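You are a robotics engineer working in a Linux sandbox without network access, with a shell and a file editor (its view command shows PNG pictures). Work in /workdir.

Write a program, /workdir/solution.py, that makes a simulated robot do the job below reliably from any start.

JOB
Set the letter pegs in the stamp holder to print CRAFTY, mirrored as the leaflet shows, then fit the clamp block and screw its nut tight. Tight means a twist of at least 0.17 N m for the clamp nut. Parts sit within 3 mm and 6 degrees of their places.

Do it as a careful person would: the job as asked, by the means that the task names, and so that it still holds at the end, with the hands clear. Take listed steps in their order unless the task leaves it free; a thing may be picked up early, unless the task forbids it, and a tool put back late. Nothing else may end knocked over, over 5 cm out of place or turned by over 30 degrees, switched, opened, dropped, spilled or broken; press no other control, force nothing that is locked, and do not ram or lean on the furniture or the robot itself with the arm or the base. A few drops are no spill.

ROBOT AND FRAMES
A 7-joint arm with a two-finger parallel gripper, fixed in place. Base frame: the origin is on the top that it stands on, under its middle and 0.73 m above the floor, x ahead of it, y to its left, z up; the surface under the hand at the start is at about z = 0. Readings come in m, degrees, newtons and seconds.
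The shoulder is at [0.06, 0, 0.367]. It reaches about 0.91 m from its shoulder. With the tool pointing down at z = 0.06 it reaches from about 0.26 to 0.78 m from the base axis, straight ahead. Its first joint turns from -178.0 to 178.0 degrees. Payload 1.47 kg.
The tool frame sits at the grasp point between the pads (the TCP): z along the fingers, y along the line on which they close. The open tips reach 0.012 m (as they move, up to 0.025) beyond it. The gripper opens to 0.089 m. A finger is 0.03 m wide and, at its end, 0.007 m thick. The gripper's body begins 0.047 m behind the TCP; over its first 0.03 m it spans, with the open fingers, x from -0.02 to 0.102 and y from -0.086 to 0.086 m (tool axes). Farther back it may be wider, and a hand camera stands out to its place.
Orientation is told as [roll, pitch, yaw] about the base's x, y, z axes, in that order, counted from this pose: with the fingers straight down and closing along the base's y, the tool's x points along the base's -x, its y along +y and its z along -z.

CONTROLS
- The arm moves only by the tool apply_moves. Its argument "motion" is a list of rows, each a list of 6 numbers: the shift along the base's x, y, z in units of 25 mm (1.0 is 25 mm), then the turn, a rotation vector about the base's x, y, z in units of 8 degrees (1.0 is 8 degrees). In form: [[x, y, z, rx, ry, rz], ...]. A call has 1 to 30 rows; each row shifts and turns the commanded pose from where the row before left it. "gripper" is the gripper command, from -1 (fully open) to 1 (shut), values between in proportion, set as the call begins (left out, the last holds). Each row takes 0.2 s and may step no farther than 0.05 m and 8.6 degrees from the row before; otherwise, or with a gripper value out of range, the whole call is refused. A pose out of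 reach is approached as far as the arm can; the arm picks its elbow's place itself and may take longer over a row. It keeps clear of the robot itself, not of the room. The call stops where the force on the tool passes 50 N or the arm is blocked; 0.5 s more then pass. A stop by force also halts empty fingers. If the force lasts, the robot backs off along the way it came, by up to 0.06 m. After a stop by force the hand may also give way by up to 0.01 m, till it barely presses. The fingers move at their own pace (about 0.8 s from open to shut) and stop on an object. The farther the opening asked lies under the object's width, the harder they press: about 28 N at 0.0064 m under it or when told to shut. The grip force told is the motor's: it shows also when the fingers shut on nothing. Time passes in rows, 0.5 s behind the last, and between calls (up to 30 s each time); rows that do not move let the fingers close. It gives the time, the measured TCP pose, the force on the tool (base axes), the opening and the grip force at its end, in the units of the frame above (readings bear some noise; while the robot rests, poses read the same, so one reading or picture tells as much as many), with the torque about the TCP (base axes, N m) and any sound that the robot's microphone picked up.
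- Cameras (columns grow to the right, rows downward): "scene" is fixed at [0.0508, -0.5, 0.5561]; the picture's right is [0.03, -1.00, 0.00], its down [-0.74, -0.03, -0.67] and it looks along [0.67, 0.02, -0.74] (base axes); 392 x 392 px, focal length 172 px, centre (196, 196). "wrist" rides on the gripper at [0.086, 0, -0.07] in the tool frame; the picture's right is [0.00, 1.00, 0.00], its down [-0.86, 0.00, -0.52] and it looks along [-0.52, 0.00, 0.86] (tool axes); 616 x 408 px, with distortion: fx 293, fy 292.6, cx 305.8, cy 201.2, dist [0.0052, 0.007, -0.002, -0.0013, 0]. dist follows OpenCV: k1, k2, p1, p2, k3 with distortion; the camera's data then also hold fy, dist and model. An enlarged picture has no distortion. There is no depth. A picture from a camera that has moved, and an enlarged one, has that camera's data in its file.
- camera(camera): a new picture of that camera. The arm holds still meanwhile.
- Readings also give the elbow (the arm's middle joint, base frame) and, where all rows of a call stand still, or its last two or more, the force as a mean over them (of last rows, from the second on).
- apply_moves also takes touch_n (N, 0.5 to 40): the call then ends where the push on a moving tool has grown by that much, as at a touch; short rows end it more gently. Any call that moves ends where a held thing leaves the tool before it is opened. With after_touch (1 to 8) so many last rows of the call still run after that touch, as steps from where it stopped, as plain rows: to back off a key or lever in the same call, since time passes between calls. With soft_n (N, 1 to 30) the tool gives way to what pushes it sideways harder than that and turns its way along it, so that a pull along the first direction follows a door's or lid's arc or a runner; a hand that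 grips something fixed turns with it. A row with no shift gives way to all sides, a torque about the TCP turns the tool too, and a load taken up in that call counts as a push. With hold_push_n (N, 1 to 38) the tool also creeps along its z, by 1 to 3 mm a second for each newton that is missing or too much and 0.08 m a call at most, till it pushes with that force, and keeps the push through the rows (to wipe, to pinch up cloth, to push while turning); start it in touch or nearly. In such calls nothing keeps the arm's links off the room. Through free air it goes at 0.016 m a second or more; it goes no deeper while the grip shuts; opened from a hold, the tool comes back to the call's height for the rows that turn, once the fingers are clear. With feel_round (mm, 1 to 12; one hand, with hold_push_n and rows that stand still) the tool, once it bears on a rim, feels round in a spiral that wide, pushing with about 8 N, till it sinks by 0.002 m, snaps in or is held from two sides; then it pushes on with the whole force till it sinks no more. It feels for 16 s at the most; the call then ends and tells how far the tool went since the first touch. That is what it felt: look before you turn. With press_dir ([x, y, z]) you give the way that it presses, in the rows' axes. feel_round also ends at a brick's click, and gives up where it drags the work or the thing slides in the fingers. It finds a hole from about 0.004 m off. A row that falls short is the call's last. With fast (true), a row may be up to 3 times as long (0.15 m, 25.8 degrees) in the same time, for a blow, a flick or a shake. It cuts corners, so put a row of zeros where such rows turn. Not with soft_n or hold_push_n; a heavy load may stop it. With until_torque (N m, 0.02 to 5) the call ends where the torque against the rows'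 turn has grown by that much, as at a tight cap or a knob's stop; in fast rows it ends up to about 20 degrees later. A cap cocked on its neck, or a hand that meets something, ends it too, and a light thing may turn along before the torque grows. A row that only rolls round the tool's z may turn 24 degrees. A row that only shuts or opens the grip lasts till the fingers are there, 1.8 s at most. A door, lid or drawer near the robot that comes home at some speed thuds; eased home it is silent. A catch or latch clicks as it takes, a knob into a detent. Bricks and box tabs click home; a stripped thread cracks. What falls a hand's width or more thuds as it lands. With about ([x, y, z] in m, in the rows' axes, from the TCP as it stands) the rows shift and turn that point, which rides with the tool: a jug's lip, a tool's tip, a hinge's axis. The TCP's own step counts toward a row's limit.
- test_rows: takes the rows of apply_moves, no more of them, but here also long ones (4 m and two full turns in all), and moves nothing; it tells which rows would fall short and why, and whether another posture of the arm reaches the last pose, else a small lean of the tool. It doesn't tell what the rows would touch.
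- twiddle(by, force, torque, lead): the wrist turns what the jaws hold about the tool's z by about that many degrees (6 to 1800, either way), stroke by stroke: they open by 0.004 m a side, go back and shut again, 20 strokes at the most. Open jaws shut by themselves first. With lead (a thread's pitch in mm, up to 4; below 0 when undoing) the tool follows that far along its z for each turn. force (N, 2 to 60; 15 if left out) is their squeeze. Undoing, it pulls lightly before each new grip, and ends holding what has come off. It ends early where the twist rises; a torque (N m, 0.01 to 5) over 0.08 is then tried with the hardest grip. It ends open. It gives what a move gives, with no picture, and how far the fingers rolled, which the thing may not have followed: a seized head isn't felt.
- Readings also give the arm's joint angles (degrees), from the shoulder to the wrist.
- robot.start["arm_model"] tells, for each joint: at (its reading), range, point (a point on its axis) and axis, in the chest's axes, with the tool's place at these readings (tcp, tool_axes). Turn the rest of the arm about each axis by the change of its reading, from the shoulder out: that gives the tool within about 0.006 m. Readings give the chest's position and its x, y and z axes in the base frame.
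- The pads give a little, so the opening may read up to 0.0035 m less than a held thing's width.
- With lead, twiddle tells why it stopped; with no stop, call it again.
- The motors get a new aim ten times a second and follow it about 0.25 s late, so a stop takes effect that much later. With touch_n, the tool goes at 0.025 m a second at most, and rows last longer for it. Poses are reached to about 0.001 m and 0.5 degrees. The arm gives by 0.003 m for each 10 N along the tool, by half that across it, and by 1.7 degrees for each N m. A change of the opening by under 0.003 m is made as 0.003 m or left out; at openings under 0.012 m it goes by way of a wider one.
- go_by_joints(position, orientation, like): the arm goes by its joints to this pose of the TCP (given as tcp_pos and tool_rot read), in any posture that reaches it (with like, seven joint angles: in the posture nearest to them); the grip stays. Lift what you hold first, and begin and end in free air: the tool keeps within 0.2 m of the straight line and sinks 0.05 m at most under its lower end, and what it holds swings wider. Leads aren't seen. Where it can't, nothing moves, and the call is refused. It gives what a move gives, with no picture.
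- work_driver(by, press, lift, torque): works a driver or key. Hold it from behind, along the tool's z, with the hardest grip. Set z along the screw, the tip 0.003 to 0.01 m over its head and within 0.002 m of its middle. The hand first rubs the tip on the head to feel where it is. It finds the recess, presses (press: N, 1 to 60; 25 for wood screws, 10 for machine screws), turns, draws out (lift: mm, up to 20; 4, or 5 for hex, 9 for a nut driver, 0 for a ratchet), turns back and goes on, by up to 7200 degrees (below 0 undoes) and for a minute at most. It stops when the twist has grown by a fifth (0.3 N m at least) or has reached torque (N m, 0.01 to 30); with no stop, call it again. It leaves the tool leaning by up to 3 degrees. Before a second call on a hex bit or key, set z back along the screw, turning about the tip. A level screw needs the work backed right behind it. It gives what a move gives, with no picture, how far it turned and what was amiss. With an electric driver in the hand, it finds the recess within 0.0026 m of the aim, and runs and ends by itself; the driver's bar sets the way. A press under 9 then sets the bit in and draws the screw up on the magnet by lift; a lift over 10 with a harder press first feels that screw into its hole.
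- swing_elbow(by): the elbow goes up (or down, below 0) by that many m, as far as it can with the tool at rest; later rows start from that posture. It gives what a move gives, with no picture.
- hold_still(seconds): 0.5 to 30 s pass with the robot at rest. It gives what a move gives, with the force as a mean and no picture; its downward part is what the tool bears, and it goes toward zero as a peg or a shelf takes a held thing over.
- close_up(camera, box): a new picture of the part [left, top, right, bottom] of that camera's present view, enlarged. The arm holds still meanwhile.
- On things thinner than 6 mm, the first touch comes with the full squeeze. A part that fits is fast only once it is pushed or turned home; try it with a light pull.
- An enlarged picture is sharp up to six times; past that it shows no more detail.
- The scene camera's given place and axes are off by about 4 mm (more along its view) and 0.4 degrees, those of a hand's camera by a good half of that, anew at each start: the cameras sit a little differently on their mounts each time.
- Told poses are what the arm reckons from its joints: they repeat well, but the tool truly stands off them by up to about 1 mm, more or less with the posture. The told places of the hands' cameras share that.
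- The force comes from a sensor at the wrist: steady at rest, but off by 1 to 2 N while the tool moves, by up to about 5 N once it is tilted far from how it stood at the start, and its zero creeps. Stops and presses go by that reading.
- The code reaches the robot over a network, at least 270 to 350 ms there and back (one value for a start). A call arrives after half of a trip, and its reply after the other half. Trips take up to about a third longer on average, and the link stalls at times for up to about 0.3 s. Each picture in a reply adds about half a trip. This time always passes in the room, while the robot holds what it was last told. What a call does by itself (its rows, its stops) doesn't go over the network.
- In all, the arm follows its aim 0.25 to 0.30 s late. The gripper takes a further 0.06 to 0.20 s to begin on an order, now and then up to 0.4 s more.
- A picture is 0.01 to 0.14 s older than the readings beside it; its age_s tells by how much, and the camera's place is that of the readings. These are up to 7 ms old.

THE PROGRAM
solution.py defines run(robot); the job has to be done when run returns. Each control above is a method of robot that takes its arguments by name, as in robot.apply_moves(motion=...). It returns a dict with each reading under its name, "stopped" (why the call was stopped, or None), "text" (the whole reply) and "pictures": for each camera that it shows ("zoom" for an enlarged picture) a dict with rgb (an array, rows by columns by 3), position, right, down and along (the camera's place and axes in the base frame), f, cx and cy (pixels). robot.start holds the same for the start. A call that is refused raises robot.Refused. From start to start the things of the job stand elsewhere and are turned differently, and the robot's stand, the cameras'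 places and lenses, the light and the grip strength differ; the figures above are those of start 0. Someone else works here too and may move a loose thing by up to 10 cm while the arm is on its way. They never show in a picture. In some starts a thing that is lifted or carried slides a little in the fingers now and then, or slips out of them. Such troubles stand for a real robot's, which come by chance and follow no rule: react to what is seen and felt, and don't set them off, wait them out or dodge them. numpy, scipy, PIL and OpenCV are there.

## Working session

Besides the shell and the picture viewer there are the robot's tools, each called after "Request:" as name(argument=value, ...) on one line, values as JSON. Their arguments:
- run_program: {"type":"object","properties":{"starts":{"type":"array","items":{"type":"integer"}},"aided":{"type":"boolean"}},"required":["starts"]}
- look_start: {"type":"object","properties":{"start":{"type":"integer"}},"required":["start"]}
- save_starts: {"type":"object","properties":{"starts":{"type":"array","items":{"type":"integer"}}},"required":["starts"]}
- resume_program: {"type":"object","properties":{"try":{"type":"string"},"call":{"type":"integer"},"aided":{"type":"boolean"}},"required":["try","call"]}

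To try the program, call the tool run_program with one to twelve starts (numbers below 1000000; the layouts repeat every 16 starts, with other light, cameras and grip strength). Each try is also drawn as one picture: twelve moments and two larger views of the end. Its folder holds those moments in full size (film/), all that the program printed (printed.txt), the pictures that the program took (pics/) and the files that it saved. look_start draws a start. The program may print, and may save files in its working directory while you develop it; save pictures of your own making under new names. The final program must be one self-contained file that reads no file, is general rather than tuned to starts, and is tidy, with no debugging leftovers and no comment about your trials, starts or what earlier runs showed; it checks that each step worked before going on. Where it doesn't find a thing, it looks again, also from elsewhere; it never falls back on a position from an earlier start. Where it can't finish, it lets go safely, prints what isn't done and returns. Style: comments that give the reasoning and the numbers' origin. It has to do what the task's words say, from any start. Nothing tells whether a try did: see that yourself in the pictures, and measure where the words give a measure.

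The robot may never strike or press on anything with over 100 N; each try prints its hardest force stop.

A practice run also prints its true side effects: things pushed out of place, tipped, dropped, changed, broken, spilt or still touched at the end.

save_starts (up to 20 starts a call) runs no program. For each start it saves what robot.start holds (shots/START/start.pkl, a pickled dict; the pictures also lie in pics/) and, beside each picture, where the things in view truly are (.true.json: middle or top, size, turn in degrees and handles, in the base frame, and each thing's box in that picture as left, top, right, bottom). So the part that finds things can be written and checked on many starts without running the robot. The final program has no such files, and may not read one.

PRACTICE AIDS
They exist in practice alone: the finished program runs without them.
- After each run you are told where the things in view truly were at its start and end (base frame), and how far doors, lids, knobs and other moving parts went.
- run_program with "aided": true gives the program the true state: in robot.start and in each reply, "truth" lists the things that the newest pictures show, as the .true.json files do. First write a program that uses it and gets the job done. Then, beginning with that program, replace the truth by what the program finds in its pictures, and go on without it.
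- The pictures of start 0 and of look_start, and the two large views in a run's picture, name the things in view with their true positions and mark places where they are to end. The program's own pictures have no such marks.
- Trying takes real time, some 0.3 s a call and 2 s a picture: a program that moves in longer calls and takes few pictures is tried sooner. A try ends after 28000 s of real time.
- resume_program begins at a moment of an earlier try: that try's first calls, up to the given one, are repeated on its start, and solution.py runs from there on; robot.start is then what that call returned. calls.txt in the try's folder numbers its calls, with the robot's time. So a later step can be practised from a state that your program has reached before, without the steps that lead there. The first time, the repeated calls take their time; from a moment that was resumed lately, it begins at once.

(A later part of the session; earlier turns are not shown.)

```bash
cd /workdir; cat src/30_parts.py
```

```text
# ---------------------------------------------------------------- the parts

def arc_stroke():
    angles = np.radians(np.linspace(-132, 132, 12))
    return np.c_[-0.7 + 5.2 * np.cos(angles), 6.4 * np.sin(angles)]


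# The raised, mirrored letters as strokes (mm), seen from above with their tops toward +y.
STEM = [(4.5, -6.5), (4.5, 6.5)]
BOWL = [(4.5, 6.5), (-2, 6.5), (-4.4, 3.2), (-2, 0), (4.5, 0)]
BARS = [[(4.5, 6.5), (-4.5, 6.5)], [(4.5, 0), (-2.9, 0)]]
STROKES = {
    "C": [arc_stroke()],
    "R": [STEM, BOWL, [(0.2, 0), (-4.5, -6.4)]],
    "A": [[(-4.5, -6.5), (0, 6.5), (4.5, -6.5)], [(-2.9, -2.2), (2.9, -2.2)]],
    "F": [STEM, *BARS],
    "T": [BARS[0], [(0, 6.5), (0, -6.4)]],
    "Y": [[(-4.5, 6.5), (0, 0.3), (4.5, 6.5)], [(0, 0.3), (0, -6.4)]],
    "P": [STEM, BOWL],
    "E": [STEM, *BARS, [(4.5, -6.5), (-4.5, -6.5)]]}
HOLE_X = 0.013      # the block's hole, from the block's middle


class Kind:
    """What one part looks like. Its own z is up when it sits in the holder.

    colour is (hue, hue tolerance, least saturation, most saturation); marks are
    dark points (letter or holes) on the top and the underside; twins are the turns
    that leave its outline the same, and rests the ways in which it can lie; the
    relief (edge lines) is what stands out from its body on one end."""

    def __init__(self, name, section, half_height, colour, marks, twins, rests, relief=()):
        self.name, self.colour, self.marks, self.twins, self.rests = name, colour, marks, twins, rests
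        self.is_round = len(section) > 4
        self.half = np.r_[section.max(0), half_height]
        # Rounded edges put the outline 0.2 mm inside the box.
        body = prism(section - 0.0002 * np.sign(section), 0.0002 - half_height, half_height - 0.0002)
        self.edges, self.sparse_edges = Edges(body, 0.002), Edges(body, 0.005)
        self.all_edges = Edges([*body, *relief], 0.002)
        self.hull = np.vstack([Edges(prism(section, -half_height, half_height), 0.002).points, self.all_edges.points])
        self.box = slab(*zip(self.hull.min(0), self.hull.max(0)))
        self.relief_side = np.sign(self.box[0][2, 3])
        # The skin: points on the faces, 2 mm in from the edges, with their normals.
        rim = self.sparse_edges
        self.skin = np.vstack([(rim.points - 0.002 * way)[~rim.is_round] for way in (rim.right, rim.left)])
        self.normals = np.vstack([way[~rim.is_round] for way in (rim.left, rim.right)])

    def likeness(self, rgb):
        hsv = cv2.cvtColor(np.float32(rgb).reshape(-1, 1, 3), cv2.COLOR_RGB2HSV).reshape(rgb.shape)
        hue, tolerance, least, most = self.colour
        match = (ramp(np.abs(wrap(hsv[..., 0] - hue)), 1.6 * tolerance, tolerance)
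                 * ramp(hsv[..., 1], least - 0.1, least) * ramp(hsv[..., 1], most + 0.1, most))
        # Brass and pale wood lose their colour where they are overexposed.
        return np.maximum(match, 0.8 * ramp(rgb[..., 1], 205, 230) * (30 < hue < 50))

    def depth_below(self, axes):
        """How far the part reaches below its middle when it is turned so."""
        return -(self.hull @ axes[2]).min()


def peg(letter, colour):
    """A peg of 16 x 20 x 34 mm with its letter, 2.7 mm wide and 2 mm high, on top."""
    pieces = []
    for stroke in STROKES[letter]:
        for a, b in zip(stroke, stroke[1:]):
            points = np.linspace((*a, 19), (*b, 19), 1 + round(np.linalg.norm(np.subtract(a, b)) / 1.5)) / 1000
            pieces += zip(points, points[1:])
    marks, relief = np.mean(pieces, 1), []
    for a, b in pieces + [piece[::-1] for piece in pieces]:
        out = unit(np.cross(b - a, UP))
        a, b = a + 0.00135 * out, b + 0.00135 * out
        if np.linalg.norm(marks - (a + b) / 2, axis=1).min() > 0.0013:
            relief += [(a, b, out, UP, True), (a - 0.002 * UP, b - 0.002 * UP, out, -UP, True)]
    return Kind(f"peg {letter}", rectangle(0.008, 0.010), 0.017, colour, marks, relief=relief,
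                twins=[np.eye(3), *(turn(axis, 180) for axis in (EX, EY, UP))],
                rests=[np.eye(3), turn(EX, 90), turn(EY, 90)])


def holes(x, *heights):
    return np.array([(*point, z) for z in heights for point in circle(0.002, x, 8)])


# From the closed end to the stud. Seen from above the word runs from right to left, as on the leaflet.
PEGS = [peg("Y", (1, 10, 0.45, 1)), peg("T", (0, 200, 0, 0.17)), peg("F", (25, 7, 0.5, 1)),
        peg("A", (220, 14, 0.45, 1)), peg("R", (48, 7, 0.45, 1)), peg("C", (124, 22, 0.3, 1))]
SPARE_PEGS = [peg("P", (332, 16, 0.25, 0.55)), peg("E", (262, 16, 0.3, 1))]
BLOCK = Kind("clamp block", rectangle(0.025, 0.010), 0.010, (38, 14, 0.15, 0.5), holes(HOLE_X, -0.010, 0.010),
             twins=[turn(EX, roll) @ turn(UP, yaw) for roll in (0, 90) for yaw in (0, 180)],
             rests=[np.eye(3), turn(EY, 90)])
# A knurled disc, 9 mm thick, on a hub of 3 mm.
NUT = Kind("clamp nut", circle(0.0125), 0.0045, (42, 9, 0.5, 1), holes(0, -0.0075, 0.0045),
           twins=[np.eye(3)], rests=[turn(EX, roll) for roll in (0, 90, 180, 270)],
           relief=prism(circle(0.007), -0.0075, -0.0045)[1::3])
ORDER = [*PEGS, BLOCK, NUT]
KINDS = ORDER + SPARE_PEGS
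SURE = 0.66         # a part scores 0.75 to 1, and what merely resembles one 0.6 at most


def mark_contrast(picture, kind, frame):
    """Up to 0.5 if the marks in sight are dark, down to -0.5 if they are not,
    and 0 if they face away."""
    eye, total = within(frame, picture.eye), 0.0
    for side in (-1, 1):
        marks = carry(frame, kind.marks[kind.marks[:, 2] * side > 0])
        face = carry(frame, kind.skin[kind.normals[:, 2] * side > 0.5])
        if len(marks):
            bright = np.percentile(sample(picture.rgb, picture.pixels(face)).max(-1), 60) + 1
            dark = ramp(sample(picture.rgb, picture.pixels(marks)).max(-1) / bright, 0.85, 0.65)
            facing = ramp(side * unit(eye - side * kind.half[2] * UP)[2], 0.3, 0.42)
            total += facing * np.mean((dark - 0.5) * picture.shows(marks))
    return total


def likeliest_twin(pictures, kind, frame):
    return max((frame @ pose(axes=twin) for twin in kind.twins),
               key=lambda twin: sum(mark_contrast(picture, kind, twin) for picture in pictures))


def colour_match(picture, kind, frame):
    """How far the part's colour fills its outline and goes on past it, and the
    share of the part that is in sight."""
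    eye, points = within(frame, picture.eye), carry(frame, kind.skin)
    facing = np.maximum(np.sum(unit(eye - kind.skin) * kind.normals, -1), 0)
    weight = facing * picture.shows(points)
    inside = weight @ kind.likeness(sample(picture.rgb, picture.pixels(points))) / (weight.sum() + 1e-6)
    rim = kind.edges.points[kind.edges.seen_from(eye)[1]]
    outside = kind.likeness(sample(picture.rgb, picture.pixels(carry(frame, rim + 0.004 * unit(rim))))).mean()
    return inside, outside, weight.sum() / facing.sum()


class Sighting:
    """A part's pose as found in pictures, and how well they bear it out."""

    def __init__(self, kind, frame, pictures, edge_share):
        self.kind, self.pictures = kind, pictures
        twins = [frame @ pose(axes=twin) for twin in kind.twins]
        marks = [sum(mark_contrast(picture, kind, twin) for picture in pictures) for twin in twins]
        self.frame = twins[int(np.argmax(marks))]
        self.twins = [twin for twin, mark in zip(twins, marks) if mark > max(marks) - 0.05]
        colours = np.array([colour_match(picture, kind, frame) for picture in pictures])
        inside, outside, self.in_sight = np.average(colours, 0, colours[:, 2] + 1e-6)
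        self.terms = np.array([edge_share, inside, outside, max(marks), self.in_sight])
        self.score = (0.55 * edge_share + 0.3 * inside - 0.1 * outside
                      + 0.3 * np.clip(max(marks), -0.5, 0.5)) * ramp(self.in_sight, 0.1, 0.3)

    def frame_like(self, former):
        """Of the poses that look alike in the pictures, the one nearest to the former."""
        frames = self.twins
        if self.kind is BLOCK:
            frames = [frame @ pose(axes=turn(EX, 180 * (frame[2, 2] < -0.3))) for frame in frames]
            frames += [frame @ pose(axes=turn(EX, 180)) for frame in frames if frame[2, 2] < 0.3]
        if former is None:
            return frames[0]
        if self.kind.is_round:
            return pose(self.frame[:3, 3], swing(former[:3, 2], self.frame[:3, 2]) @ former[:3, :3])
        return min(frames, key=lambda frame: np.linalg.norm(turn_between(former, frame)))


def best(sightings):
    return max(sightings, key=lambda each: each.score)


def likely_pixels(picture, kinds, mat):
    """For each kind, the pixels about which the picture has that kind's colour
    and stands out from the mat or the table."""
    small = cv2.resize(picture.rgb, None, fx=0.25, fy=0.25, interpolation=cv2.INTER_AREA)
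    pixels = np.stack(np.meshgrid(*map(np.arange, small.shape[1::-1])), -1) * 4 + 1.5
    points = picture.on_level(pixels, MAT_TOP)
    outside = beyond_mat(mat, points)
    in_sight = picture.shows(points)
    millimetre = 0.001 / 4 / np.median(picture.pixel_size(points))
    odd, pad = np.ones(outside.shape), min(int(35 * millimetre), 120)
    for ground, edge in ((outside < 0, outside < 0.004), (outside > 0, outside > -0.004)):
        if np.any(ground & in_sight):
            usual = np.median(small[ground & in_sight], axis=0)
            plain = np.where((ground & in_sight)[..., None], small, usual) - usual
            plain = np.clip(np.pad(plain, ((pad, pad), (pad, pad), (0, 0))) + usual, 0, 255)
            around = cv2.medianBlur(np.uint8(plain), 2 * pad + 1)[pad:-pad, pad:-pad]
            differs = ramp(np.linalg.norm(small - around, axis=-1) / (around.mean(-1) + 25), 0.1, 0.3)
            odd = np.where(edge, np.minimum(odd, differs), odd)
    for kind in kinds:
        evidence = cv2.GaussianBlur(kind.likeness(small) * odd * in_sight, (0, 0), 7 * millimetre)
        for _ in range(5):
            best = np.unravel_index(evidence.argmax(), evidence.shape)
            if evidence[best] > 0.15:
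                yield kind, pixels[best]
                evidence[np.linalg.norm(points - points[best], axis=-1) < 0.028] = 0


class Patch:
    """A square of a picture, redrawn at about 1 mm a pixel for trying many poses."""

    HALF, SLIDE = 72, 22

    def __init__(self, picture, kind, point):
        self.picture, self.kind, self.pixel = picture, kind, picture.pixels(point)
        self.scale = 0.001 / picture.pixel_size(point)
        grid = np.stack(np.meshgrid(*[np.arange(-self.HALF, self.HALF + 1)] * 2), -1)
        rgb = sample(cv2.GaussianBlur(picture.rgb, (0, 0), 0.4 * self.scale), self.pixel + self.scale * grid)
        down, right = np.gradient(np.log(rgb + 20), axis=(0, 1))
        layers = []
        for direction in np.arange(8) * np.pi / 8:
            # The change across this direction less that along it, so that grain and spots don't count.
            cos, sin = np.cos(direction), np.sin(direction)
            net = np.linalg.norm(cos * right + sin * down, axis=-1) - np.linalg.norm(cos * down - sin * right, axis=-1)
            layers.append(cv2.GaussianBlur(cv2.dilate(ramp(net, 0.015, 0.09), np.ones((2, 2))), (0, 0), 0.9))
        bright = rgb.max(-1) + 1
        dark = ramp(bright / cv2.morphologyEx(bright, cv2.MORPH_CLOSE, np.ones((9, 9))), 0.9, 0.6)
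        layers += [cv2.GaussianBlur(layer, (0, 0), 0.8) for layer in (kind.likeness(rgb), dark - 0.4)]
        size = 2 * self.SLIDE + 1
        self.windows = np.lib.stride_tricks.sliding_window_view(np.float32(layers), (size, size), (1, 2))[..., ::2, ::2]

    def slides(self, points):
        """Where in the maps of scores the points lie."""
        steps = np.round(((self.picture.pixels(points) - self.pixel) / self.scale + self.SLIDE) / 2).astype(int)
        return np.ravel_multi_index(steps.T[::-1], self.windows.shape[3:], mode="clip")

    def mean_at(self, layers, pixels, chosen):
        corner = np.round((pixels[chosen] - self.pixel) / self.scale).astype(int) + self.HALF - self.SLIDE
        corner = np.clip(corner, 0, self.windows.shape[1] - 1)
        return self.windows[np.broadcast_to(layers, chosen.shape)[chosen], corner[:, 1], corner[:, 0]].mean(0)

    def scores(self, frame):
        """How well the part's edges, colour and marks fit, for every slide in steps of 2 mm."""
        kind, picture = self.kind, self.picture
        eye = within(frame, picture.eye)
        pixels, across = kind.sparse_edges.in_picture(picture, frame)
        edges = self.mean_at(np.round(heading(across) / 22.5).astype(int) % 8, pixels, kind.sparse_edges.seen_from(eye)[0])
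        facing = np.sum(unit(eye - kind.skin) * kind.normals, -1) > 0.2
        colour = self.mean_at(8, picture.pixels(carry(frame, kind.skin)), facing)
        marks = []
        for twin in kind.twins:
            # On an upright face, shade would pass for a mark.
            on_top = kind.marks[:, 2] * (frame[2, :3] @ twin[:, 2]) > 0.7 * kind.half[2]
            pixels = picture.pixels(carry(frame, kind.marks @ twin.T))
            marks.append(self.mean_at(9, pixels, on_top) if on_top.any() else 0 * colour)
        return (2 * edges + colour + 1.5 * np.max(marks, 0)).ravel()


def likely_poses(patches, point, turns, rises=(0,)):
    """Each turn with the place within 14 mm of the point that suits the patches
    best, and its score; the best first."""
    steps = np.arange(-0.014, 0.015, 0.002)
    places = point + np.stack(np.meshgrid(steps, steps, rises), -1).reshape(-1, 3)
    slides, found = [patch.slides(places) for patch in patches], []
    for axes in turns:
        total = sum(patch.scores(pose(point, axes))[slide] for patch, slide in zip(patches, slides))
        found.append((total.max(), pose(places[total.argmax()], axes)))
    return sorted(found, key=lambda each: -each[0])


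def fit_part(pictures, kind, place, spreads, reach=0.003):
    """Fits a part's edges to pictures; place(numbers) gives the part's pose."""
    frame = place(np.zeros(len(spreads)))
    shows_relief = abs(frame[2, 2]) > 0.4 and all(
        unit(within(frame, picture.eye))[2] * kind.relief_side > 0.3 for picture in pictures)
    numbers, share = fit_edges(kind.all_edges if shows_relief else kind.edges, pictures,
                               lambda numbers: (place(numbers), np.eye(4)), spreads, np.geomspace(reach, 0.0008, 5))
    return Sighting(kind, place(numbers), pictures, share)


def sight_near(picture, kind, frame):
    """Fits a part of which the height and the tilt are known."""
    def place(numbers):
        return pose(frame[:3, 3] + (*numbers[:2], 0), turn(UP, numbers[2]) @ frame[:3, :3])

    return fit_part([picture], kind, place, (0.005, 0.005, 10))


def sight_held(picture, kind, tool, hold, pivot):
    """Between flat pads a part can only slide along them and swivel about the
    line of the jaws. One picture tells distance poorly, so the part is taken to
    slide the way that its weight pulls. Far-off poses are tried if the expected
    one doesn't fit."""
    down = unit(-tool[2, :3] * (1, 0, 1))

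    def fit(slide, swivel, spread):
        def place(numbers):
            return (tool @ pose(pivot + (slide + numbers[0]) * down + numbers[1] * EY, turn(EY, swivel + numbers[2]))
                    @ pose(-pivot) @ hold)

        return fit_part([picture], kind, place, (spread, 0.0005, 1000 * spread))

    expected = fit(0, 0, 0.002)
    if expected.score > 0.8:
        return expected
    other = best([fit(slide, swivel, 0.005) for slide in (0, 0.004, 0.008, 0.012) for swivel in (-30, -12, 0, 12, 30)])
    return other if other.score > expected.score + 0.03 else expected


def sight_seated(picture, kind, seat):
    """Fits a part that should be in its seat; one that sits too high seems shifted."""
    def place(numbers):
        return seat @ pose((*numbers[:2], 0), turn(EY, numbers[2]))

    return fit_part([picture], kind, place, (0.003, 0.001, 2), reach=0.004)


def beyond_mat(mat, points):
    """How far points lie outside the mat."""
    return (np.abs(within(mat, points)[..., :2]) - MAT_HALF).max(-1)


def sight_flat(picture, kind, pixel, mat):
    """The best pose for a part that rests flat on the mat or the table about this pixel."""
    point = picture.on_level(pixel, 0.018)
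    patch, beyond, tries = Patch(picture, kind, point), beyond_mat(mat, point), []
    for rest, (support, side) in itertools.product(kind.rests, ((MAT_TOP, -1), (0, 1))):
        if beyond * side > -0.015:
            yaws = [0] if kind.is_round and abs(rest[2, 2]) > 0.5 else range(0, 180, 10)
            middle = picture.on_level(pixel, support + kind.depth_below(rest))
            tries.append((*likely_poses([patch], middle, [turn(UP, yaw) @ rest for yaw in yaws])[0], side))
    top, sightings = max(each[0] for each in tries), []
    for score, frame, side in tries:
        if score > 0.75 * top:
            sighting = sight_near(picture, kind, likeliest_twin([picture], kind, frame))
            sighting.score *= ramp(sighting.in_sight, 0.2, 0.9)
            # On the mat a part needs its middle over it, and on the table all of its foot clear of it.
            foot = carry(sighting.frame, kind.hull if side > 0 else [(0, 0, 0)])
            sighting.score -= 0.1 * ramp(-(beyond_mat(mat, foot) * side).min(), 0, 0.003)
            sightings.append(sighting)
    return best(sightings)


# Turns spread so closely that, with a part's twins, one is within about 10 degrees of any.
ANY_TURNS = Rotation.random(700, random_state=0).as_matrix()
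NUDGES = Rotation.from_rotvec(np.random.default_rng(0).normal(0, 6, (40, 3)), degrees=True).as_matrix()


def sight_askew(pictures, kind, point, solids=()):
    """The best pose about a point for a part that may lean or lie on anything.
    It takes two pictures or more to tell its height. A pose that sinks into one
    of the solids gets a handicap."""
    patches = [Patch(picture, kind, point) for picture in pictures]
    rises = np.arange(-0.021, 0.022, 0.003) if len(pictures) > 1 else [0]
    sightings = []
    for _, frame in likely_poses(patches, point, ANY_TURNS, rises)[:5]:
        frame = likeliest_twin(pictures, kind, likely_poses(patches, point, NUDGES @ frame[:3, :3], rises)[0][1])
        for reach in (0.003, 0.0015):
            def place(numbers):
                return pose(frame[:3, 3] + numbers[:3], turn(numbers[3:], 1) @ frame[:3, :3])

            sighting = fit_part(pictures, kind, place, (0.003, 0.003, 0.003, 6, 6, 6), reach)
            frame = sighting.frame
        sunk = -min([box_distance(*box, carry(frame, kind.hull)).min() for box in solids], default=0)
        sighting.score -= 0.25 * ramp(sunk, 0.0015, 0.005)
        sightings.append(sighting)
    return best(sightings)


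def sight_parts(pictures, kinds, mat, known):
    """The best sighting of each kind that the pictures bear out: where it was
    known to be, or flat somewhere else. A patch of a picture counts for one part
    only, the one that fits it best."""
    sightings = [sight_flat(picture, kind, pixel, mat)
                 for picture in pictures for kind, pixel in likely_pixels(picture, kinds, mat)]
    for picture, kind in itertools.product(pictures, kinds):
        if kind in known and colour_match(picture, kind, known[kind])[2] > 0.3:
            sightings.append(sight_near(picture, kind, known[kind]))
            sightings[-1].score += 0.1 * (sightings[-1].in_sight - 0.8)
    found = {}
    for each in sorted(sightings, key=lambda each: -each.score):
        picture = each.pictures[0]
        ground = picture.on_level(picture.pixels(each.frame[:3, 3]), 0)
        taken = [(other.frame, other.kind.half) for other in found.values()]
        if each.score > SURE and each.kind not in found and not hidden(picture.eye, ground, taken):
            found[each.kind] = each
    return found
```

```bash
cd /workdir; cat src/35_world.py src/40_arm.py src/45_grasps.py
```

```text
# ---------------------------------------------------------------- what stands where

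STAND = [slab((-0.14, 0.14), (-0.127, 0.213), (0, 0.10)),       # the robot's plate,
         slab((-0.075, 0.075), (-0.075, 0.075), (0, 0.42)),     # its column
         slab((-0.138, -0.082), (0.147, 0.203), (0, 1.2))]      # and its pole
CLEATS = slab((-0.09, 0.09), (-0.0263, 0.0263), (0, 0.014))
STUD = slab((STUD_X - 0.003, STUD_X + 0.003), (-0.003, 0.003), (FLOOR, STUD_TOP))
CLUTTER_TOP = 0.066     # nothing on the mat is taller than a peg in the holder


class Bench:
    """What the pictures have shown so far, as boxes to keep clear of."""

    def __init__(self, mat):
        self.mat = self.holder = mat
        self.leaflet = None
        self.parts = {}

    def ground(self):
        return moved(self.mat, [slab((-2, 2), (-2, 2), (-1, 0)),
                                (pose(), np.r_[MAT_HALF, MAT_TOP])])

    def backdrop(self):
        """The leaflet, which leans back by 30 degrees, the strip on either side of
        it, where a sample leans by 15 degrees, and the wall behind. Till the
        leaflet is found, it counts as standing all along the mat's far edge."""
        foot, half = ((self.mat @ pose((0, 0.15, 0)), 1.0) if self.leaflet is None
                      else (self.leaflet, LEAFLET_HALF))
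        strip = self.mat @ pose((within(self.mat, foot[:3, 3])[0], 0.18, 0), turn(EX, -15))
        return (moved(foot @ pose(axes=turn(EX, -30)), [slab((-half, half), (0, 0.1), (0, 0.31))])
                + moved(strip, [slab((side * half, side * 1.1), (0, 0.3), (0, 0.25)) for side in (-1, 1)])
                + moved(self.mat, [slab((-1, 1), (0.41, 1), (0, 1))]))

    def furniture(self):
        return STAND + self.backdrop()

    def holder_boxes(self):
        return moved(self.holder, [*HOLDER_BOXES, CLEATS, STUD])

    def part_boxes(self, without=None):
        return [(frame @ kind.box[0], kind.box[1]) for kind, frame in self.parts.items() if kind is not without]

    def obstacles(self, without=None):
        return self.furniture() + self.holder_boxes() + self.part_boxes(without)

    def is_on_holder(self, kind):
        """Whether a part reaches into the room over the holder's channel."""
        points = np.abs(within(self.holder, carry(self.parts[kind], kind.hull)))
        return np.any((points[:, 0] < 0.08) & (points[:, 1] < 0.0147))

    def stands_plainly(self, kind):
        """Whether a part stands upright and well away from the mat's edge and the
        holder, so that its height is beyond doubt and one picture tells its pose."""
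        frame = self.parts[kind]
        points = carry(frame, kind.hull)
        return (frame[2, 2] > 0.999 and np.abs(beyond_mat(self.mat, points)).min() > 0.005
                and box_distance(*CLEATS, within(self.holder, points)).min() > 0.002 and not self.is_on_holder(kind))

    def seat(self, kind):
        """Where a part belongs: the pegs side by side from the end wall, at
        x = -0.076, the block's hole over the stud and the nut on the block."""
        if kind is NUT:
            return self.holder @ pose((STUD_X, 0, FLOOR + 0.020 + NUT.depth_below(np.eye(3))))
        x = STUD_X - HOLE_X if kind is BLOCK else -0.068 + 0.016 * PEGS.index(kind)
        return self.holder @ pose((x, 0, FLOOR + kind.half[2]))

    def free_spots(self, kind, near):
        """Places on the mat with room all round and in easy reach, the best first."""
        grid = np.stack(np.meshgrid(np.arange(-0.26, 0.27, 0.02), np.arange(-0.09, 0.1, 0.02), MAT_TOP), -1)
        spots = carry(self.mat, grid.reshape(-1, 3))
        room = np.min([box_distance(*box, spots) for box in self.obstacles(kind)], 0)
        cost = (0.05 * np.linalg.norm(spots - near, axis=1) - np.minimum(room, 0.075)
                + np.maximum(np.abs(np.hypot(spots[:, 0], spots[:, 1]) - 0.5) - 0.1, 0))
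        chosen = []
        for spot in spots[np.argsort(cost)]:
            if len(chosen) < 4 and all(np.linalg.norm(spot - other) > 0.05 for other in chosen):
                chosen.append(spot)
        return chosen


def clearance(tools, balls, boxes):
    """For each tool pose, the least distance between the balls and the boxes."""
    tools = np.asarray(tools)
    points = balls[:, :3] @ tools[:, :3, :3].transpose(0, 2, 1) + tools[:, None, :3, 3]
    return np.min([(box_distance(*box, points) - balls[:, 3]).min(1) for box in boxes], 0)
# ---------------------------------------------------------------- the arm

FULL_OPENING = 0.0888
CAMERA = pose((0.086, 0, -0.0708),
              np.array([[0, 1, 0], [-0.855, 0, -0.5186], [-0.5186, 0, 0.855]]).T)


def tip_reach(opening):
    """How far the tips lie beyond the TCP: they ride on 55 mm links, which
    gives the 12 mm when open and the 25 mm at most of the data sheet."""
    return np.sqrt(0.055 ** 2 - (opening / 2 - 0.0089) ** 2) - 0.030


def hand_balls(opening):
    """The hand as balls (x, y, z, radius) in the tool frame. The fingers are
    true to size; the body, whose shape is known less well, has 5 mm to spare."""
    tip, balls = tip_reach(opening), []
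    for side in (-1, 1):
        pad = side * opening / 2
        balls += [(x, pad + side * 0.0035, tip - back, 0.0035)
                  for x in np.linspace(-0.0125, 0.0125, 5) for back in (0.0035, 0.010, 0.017)]
        balls += [(x, pad + side * 0.007, tip - back, 0.0065)
                  for x in (-0.009, 0, 0.009) for back in (0.026, 0.036)]
        balls += [(x, pad + side * 0.012, tip - 0.051, 0.013) for x in (-0.005, 0.005)]
        balls += [(0, side * (0.04 + opening / 4), -0.062, 0.024), (0, side * 0.02, -0.072, 0.026),
                  (0, side * 0.025, -0.115, 0.043), (0.087, side * 0.008, -0.080, 0.032)]
    balls += [(0.05, 0, -0.10, 0.025), (0, 0, -0.16, 0.05), (0, 0, -0.2, 0.05), (0, 0, -0.247, 0.06)]
    return np.array(balls)


def finger_boxes(opening):
    """What of the hand its camera sees, in the tool frame."""
    tip, pad = tip_reach(opening), opening / 2 + 0.001
    return [box for side in (-1, 1) for box in (
        slab((-0.016, 0.016), (side * pad, side * (pad + 0.012)), (tip - 0.05, tip)),
        slab((-0.02, 0.02), (side * pad, side * (pad + 0.04)), (-0.06, tip - 0.04)))]


class Chain:
    """The arm's kinematics, for many poses at once."""

    def __init__(self, start):
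        model = start["arm_model"]
        chest = pose(start["chest position"], np.transpose(start["chest axes"]))
        self.zero = np.radians(model["at"])
        self.limits = np.radians(model["range"])
        self.points = carry(chest, model["point"])
        self.axes = unit(np.array(model["axis"]) @ chest[:3, :3].T)
        self.tool = chest @ pose(model["tcp"], np.transpose(model["tool_axes"]))

    def forward(self, joints):
        axes, shift = np.eye(3)[None], np.zeros((len(joints), 3))
        points, directions = [], []
        for k in range(7):
            points.append(axes @ self.points[k] + shift)
            directions.append(axes @ self.axes[k] + 0 * shift)
            step = Rotation.from_rotvec(np.outer(joints[:, k] - self.zero[k], self.axes[k]))
            axes = axes @ step.as_matrix()
            shift = points[-1] - axes @ self.points[k]
        return (axes @ self.tool[:3, 3] + shift, axes @ self.tool[:3, :3],
                np.stack(points, 1), np.stack(directions, 1))

    def solve(self, tools):
        """Elbow-up joint angles, whether they reach each pose with some
        margin, and the places of the elbow and the wrist."""
        tools = np.asarray(tools)
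        place, axes = tools[:, :3, 3], tools[:, :3, :3]
        joints = np.tile(np.radians([0, 30, 0, 105, 0, 45, 0.0]), (len(tools), 1))
        joints[:, 0] = np.radians(heading(place - 0.2 * axes[:, :, 2]))
        level = unit(np.cross(axes[:, :, 1] * (1, 1, 0), -UP))
        joints[:, 6] = np.radians(wrap(np.degrees(joints[:, 0]) - heading(level)))
        for count in range(24):
            at, at_axes, points, directions = self.forward(joints)
            twist = Rotation.from_matrix(axes @ at_axes.transpose(0, 2, 1)).as_rotvec()
            error = np.hstack([place - at, 0.3 * twist])
            jacobian = np.concatenate([np.cross(directions, at[:, None] - points),
                                       0.3 * directions], 2).transpose(0, 2, 1)
            # The spare freedom keeps the upper arm and the forearm little twisted.
            wish = -joints * (0, 0, 0.3, 0, 0.1, 0, 0) * (count < 18)
            damped = jacobian @ jacobian.transpose(0, 2, 1) + 3e-4 * np.eye(6)
            pull = np.linalg.solve(damped, error[..., None] - jacobian @ wish[..., None])
            step = wish + (jacobian.transpose(0, 2, 1) @ pull)[..., 0]
            joints = joints + step / np.maximum(1, np.abs(step).max(1, keepdims=True) / 0.4)
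        joints[:, 6] = np.radians(wrap(np.degrees(joints[:, 6])))
        room = np.degrees(np.minimum(joints - self.limits[:, 0], self.limits[:, 1] - joints))
        # The arm is straight at an elbow angle of about 23 degrees.
        good = ((np.linalg.norm(error, axis=1) < 0.001) & (room > (8, 5, 8, 2, 8, 5, 8)).all(1)
                & (joints[:, 3] > np.radians(42)))
        return np.degrees(joints), good, points[:, 3], points[:, 5]


def polar(tool, last_joint):
    """A tool pose as radius, bearing, height, spin and tilt. Moving evenly in
    these numbers keeps the hand away from the base and turns the wrist the way
    round that its last joint allows."""
    bearing = heading(tool[:3, 3])
    axes = turn(UP, -bearing) @ tool[:3, :3]
    tilt = swing(-UP, axes[:, 2])
    spin = -heading(tilt.T @ axes[:, 0])
    return np.r_[np.hypot(*tool[:2, 3]), bearing, tool[2, 3], last_joint + wrap(spin - last_joint),
                 Rotation.from_matrix(tilt).as_rotvec(degrees=True)]


def from_polar(numbers):
    radius, bearing, height, spin = numbers[:4]
    axes = turn(numbers[4:], 1) @ turn(UP, 180 - spin) @ FINGERS_DOWN
    return flat_pose(0, 0, 0, bearing) @ pose((radius, 0, height), axes)


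def line(start, end, step=0.045):
    """Poses from start (left out) to end, one for each row."""
    twist = turn_between(start, end)
    count = int(max(1, np.ceil(gap(start, end) / step), np.ceil(np.linalg.norm(twist) / 8)))
    return [pose(start[:3, 3] + t * (end[:3, 3] - start[:3, 3]), turn(twist, t) @ start[:3, :3])
            for t in np.arange(1, count + 1) / count]


def arc(start, end):
    """Poses between two sets of polar numbers, one for each row."""
    count = 1
    while True:
        path = [from_polar(start + t * (end - start)) for t in np.linspace(0, 1, count + 1)]
        worst = max(max(gap(a, b) / 0.045, np.linalg.norm(turn_between(a, b)) / 8.3)
                    for a, b in zip(path, path[1:]))
        if worst <= 1:
            return path[1:]
        count = max(count + 1, int(count * worst))


class Arm:
    """The robot's controls, in terms of poses."""

    def __init__(self, robot):
        self.robot = robot
        self.state = robot.start
        self.chain = Chain(robot.start)
        self.lens = robot.start["pictures"]["wrist"]

    @property
    def tool(self):
        axes = Rotation.from_euler("xyz", self.state["tool_rot"], degrees=True).as_matrix()
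        return pose(self.state["tcp_pos"], axes @ FINGERS_DOWN)

    @property
    def opening(self):
        return self.state["gripper_width"]

    @property
    def force(self):
        return np.array(self.state["force"])

    def rows(self, path):
        return [[*((b[:3, 3] - a[:3, 3]) / 0.025), *(turn_between(a, b) / 8)]
                for a, b in zip([self.tool] + path, path)]

    def follow(self, path, **options):
        """Runs the poses as rows; tells whether all of them ran. Two still rows
        at the end let the arm, which lags by 0.3 s, arrive."""
        rows = self.rows(path) + [[0] * 6] * 2
        for first in range(0, len(rows), 30):
            self.state = self.robot.apply_moves(motion=rows[first:first + 30], **options)
            if self.state["stopped"] or any("out of reach" in key for key in self.state):
                return False
        return True

    def move(self, goal, step=0.045, **options):
        return self.follow(line(self.tool, goal, step), **options)

    def shift(self, shift, step=0.045, **options):
        return self.move(shifted(self.tool, shift), step, **options)

    def ease_off(self):
        """Takes the load off what the tool bears on: the arm gives by 0.3 mm a newton."""
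        self.shift((0.0003 * max(self.force[2], 0) + 0.0006) * UP)

    def can_follow(self, path):
        picks = np.unique(np.linspace(0, len(path) - 1, 30).round().astype(int))
        return "would fall short" not in self.robot.test_rows(motion=self.rows([path[k] for k in picks]))

    def raise_elbow(self):
        """The controller lets the elbow drift sideways, which costs reach and
        changes the arm's small errors; this brings it back on top."""
        elbow = self.chain.solve([self.tool])[2][0]
        if elbow[2] - self.state["elbow"][2] > 0.01:
            self.state = self.robot.swing_elbow(by=float(elbow[2] - self.state["elbow"][2]) + 0.01)

    def open_to(self, opening):
        command = float(np.clip(1 - 2 * opening / FULL_OPENING, -1, 1))
        self.state = self.robot.apply_moves(motion=[[0] * 6], gripper=command)

    def twiddle(self, **options):
        self.state = self.robot.twiddle(**options)
        return self.state

    def enlarge(self, box):
        return self.robot.close_up(camera="wrist", box=[int(edge) for edge in box])["pictures"]["zoom"]

    def box_about(self, point, radius):
        """The part of the hand camera's view that holds a ball about the point."""
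        lens = self.lens
        x, y, depth = within(self.tool @ CAMERA, point)
        depth = max(depth, 0.03)
        size = np.array(lens["rgb"].shape[1::-1])
        # Past six times an enlargement shows no more detail.
        half = size / 2 * np.clip(2 * lens["f"] * radius / depth / size[1], 1 / 6, 1)
        middle = np.clip([lens["cx"] + lens["f"] * x / depth, lens["cy"] + lens["f"] * y / depth], half, size - half)
        return [*(middle - half), *(middle + half)]
# ---------------------------------------------------------------- ways to hold a part
# A hold is the part's pose in the tool frame.

FINGER_ROOM = 0.007     # between each open pad and the part
LEAST_ROOM = 0.0025     # between the hand and anything else


def held_width(kind, hold):
    return np.ptp(kind.hull @ hold[1, :3])


def grip_balls(width):
    """The hand both open round a part and shut on it."""
    return np.vstack([hand_balls(width + 2 * FINGER_ROOM), hand_balls(width)])


def fitting_holds(kind):
    """The holds with which a part can go straight into the holder: from above,
    with the pads over the rails.

    The middle between the tips is given in the part's frame. A peg stands out
    past the pads' edge by 2.5 mm or more, so that it meets its neighbour before
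    they do. The block stands 8 mm above the rails, and the nut's disc is 9 mm thick."""
    tips = {BLOCK: [(0.005, 0, 0.003), (-0.002, 0, 0.003), (0.012, 0, 0.003)],
            NUT: [(0, 0, -0.003)]}.get(kind, [(0.0095, 0, 0), (0.012, 0, 0)])
    reach = tip_reach(2 * kind.half[1])
    return [pose((0, 0, reach), FINGERS_DOWN @ turn(UP, spin)) @ pose(np.negative(place))
            for place in tips for spin in range(0, 360, 15 if kind.is_round else 180)]


def fits_still(kind, tips, tilt):
    """Whether a part can go into the holder with the tips at this place in its frame."""
    if kind is NUT:
        return abs(tips[0]) < 0.008 and abs(tips[1]) < 0.008 and tips[2] < 0.001 and tilt < 5
    if kind is BLOCK:
        return tips[0] > -0.005 and 0 < tips[2] - 0.015 * np.sin(np.radians(tilt)) < 0.007
    return 0.0075 < tips[0] < 0.015 and -0.003 < tips[2] < 0.01 and tilt < 5


def uprightness(kind, up):
    """1 for a part whose own direction up points up, as it must in the holder."""
    return abs(up[2]) if kind is BLOCK else up[2]


def resting_ups(kind, closing):
    """The part's own directions that can point up while the jaws close level."""
    along = UP if kind.is_round else np.roll(np.eye(3)[np.abs(closing).argmax()], 1)
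    return [sign * way for way in (along, unit(np.cross(closing, along))) for sign in (1, -1)]


def under_pads(kind, holds):
    """Points all through a part (of a round one, along its axis) in the tool
    frame, and which of them lie between the pads."""
    grid = np.array(list(itertools.product(np.linspace(-0.9, 0.9, 7), repeat=3))) * kind.half
    if kind.is_round:
        grid *= (0.2, 0.2, 1)
    points = grid @ holds[:, :3, :3].transpose(0, 2, 1) + holds[:, None, :3, 3]
    tip = tip_reach(held_width(kind, holds[0]))
    return points, (np.abs(points[..., 0]) < 0.014) & (points[..., 2] < tip - 0.001) & (points[..., 2] > tip - 0.03)


def grip_middle(kind, hold):
    points, gripped = under_pads(kind, hold[None])
    return points[gripped].mean(0) if gripped.any() else hold[:3, 3]


def relay_holds(kind, frame, bench):
    """Holds with which a part can be taken to a free spot, and be turned about
    the line of the jaws on the way; those that bring it nearest to upright first."""
    up = frame[2, :3]
    if kind.is_round:
        level = heading(np.cross(UP, up))
        closings = [turn(UP, level + spin) @ EX for spin in range(0, 360, 30)]
    else:
        closings = [*np.eye(3), *-np.eye(3)]
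    near = [box for box in bench.obstacles(kind) if box_distance(*box, frame[:3, 3]) < 0.3]
    offsets = np.array(list(itertools.product(np.arange(-0.014, 0.015, 0.002), [0], np.arange(-0.014, 0.014, 0.002))))
    found = []
    for closing, pitch in itertools.product(closings, range(-70, 71, 10)):
        if abs(closing @ up) > 0.25:
            continue
        fingers = turn(closing, pitch) @ unit(closing * (closing @ up) - up)
        axes = np.array([np.cross(closing, fingers), closing, fingers])
        width = held_width(kind, pose(axes=axes))
        balls = grip_balls(width)
        holds = np.array([pose(offset + tip_reach(width) * UP, axes) for offset in offsets])
        cover = under_pads(kind, holds)[1].mean(1) / (1.7 if kind.is_round else 1)
        holds, cover = holds[cover > 0.25], cover[cover > 0.25]
        tools = frame @ np.linalg.inv(holds)
        keep = clearance(tools, balls, bench.ground()) > LEAST_ROOM
        if not keep.any():
            continue
        holds, cover, room = holds[keep], cover[keep], clearance(tools[keep], balls, near)
        for new_up in resting_ups(kind, closing):
            # How high the hand stays above the mat when the part rests that way up.
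            way = axes @ new_up
            height = (balls[:, :3] @ way - balls[:, 3]).min() - holds[:, :3, 3] @ way - (kind.hull @ new_up).min()
            worth = np.minimum(cover, 0.55) + 40 * np.minimum(room, 0.008) + 20 * np.minimum(height, 0.005)
            worth[(room < LEAST_ROOM) | (height < LEAST_ROOM)] = 0
            if worth.any() and way[2] < -0.3:
                slant = abs(pitch) + angle(way, -UP)
                best = np.argmax(worth - np.abs(holds[:, 0, 3]))
                found.append((5 * uprightness(kind, new_up) + worth[best] - slant / 300, holds[best]))
    return [hold for _, hold in sorted(found, key=lambda each: -each[0])]


def rough_holds(kind, frame, bench):
    """Holds from straight above for a part that lies so that its faces can't be
    got at. The pads turn it as they shut, so where it then sits isn't known."""
    near = [box for box in bench.obstacles(kind) if box_distance(*box, frame[:3, 3]) < 0.3] + bench.ground()
    points, found = carry(frame, kind.hull), []
    top = points[:, 2].max()
    depths = np.arange(0.003, min(top - points[:, 2].min(), 0.02), 0.001)
    for spin in heading(frame[:3, np.abs(frame[2, :3]).argmin()]) + np.arange(0, 360, 15):
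        axes = turn(UP, spin) @ FINGERS_DOWN
        across = (points - frame[:3, 3]) @ axes[:, 1]
        width = np.ptp(across)
        middle = frame[:3, 3] * (1, 1, 0) + (across.max() - width / 2) * axes[:, 1]
        for aside in (0, -0.008, 0.008):
            tools = [pose(middle + aside * axes[:, 0] + (top - depth + tip_reach(width)) * UP, axes) for depth in depths]
            # The tips may come closer to what is under them than to what is beside them.
            free = clearance([shifted(tool, 0.002 * UP) for tool in tools], grip_balls(width), near) > LEAST_ROOM
            if free[0]:
                deepest = np.cumprod(free).sum() - 1
                found.append((min(depths[deepest], 0.012) - width / 3 - abs(aside) / 4, np.linalg.inv(tools[deepest]) @ frame))
    return [hold for _, hold in sorted(found, key=lambda each: -each[0])]


def resting_poses(kind, hold, spots):
    """Poses in which a held part can be set down, those nearest to upright first."""
    ups = [up for up in resting_ups(kind, hold[1, :3]) if hold[2, :3] @ up < -0.2]
    for up in sorted(ups, key=lambda up: -uprightness(kind, up)):
        side = unit(np.cross(hold[1, :3], up))
        axes = np.array([side, np.cross(up, side), up])
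        for spot in spots:
            yield [pose(spot + kind.depth_below(axes) * UP, turn(UP, yaw) @ axes) for yaw in range(0, 360, 20)]


def view_poses(point, distance, spins, pitches):
    """Tool poses that show a point 12 degrees above the picture's middle, clear of the fingers."""
    offset = carry(CAMERA, distance * turn(EX, 12) @ UP)
    turns = [turn(UP, spin) @ turn(EY, pitch) @ FINGERS_DOWN for pitch in pitches for spin in spins]
    return np.array([pose(point - axes @ offset, axes) for axes in turns])
```

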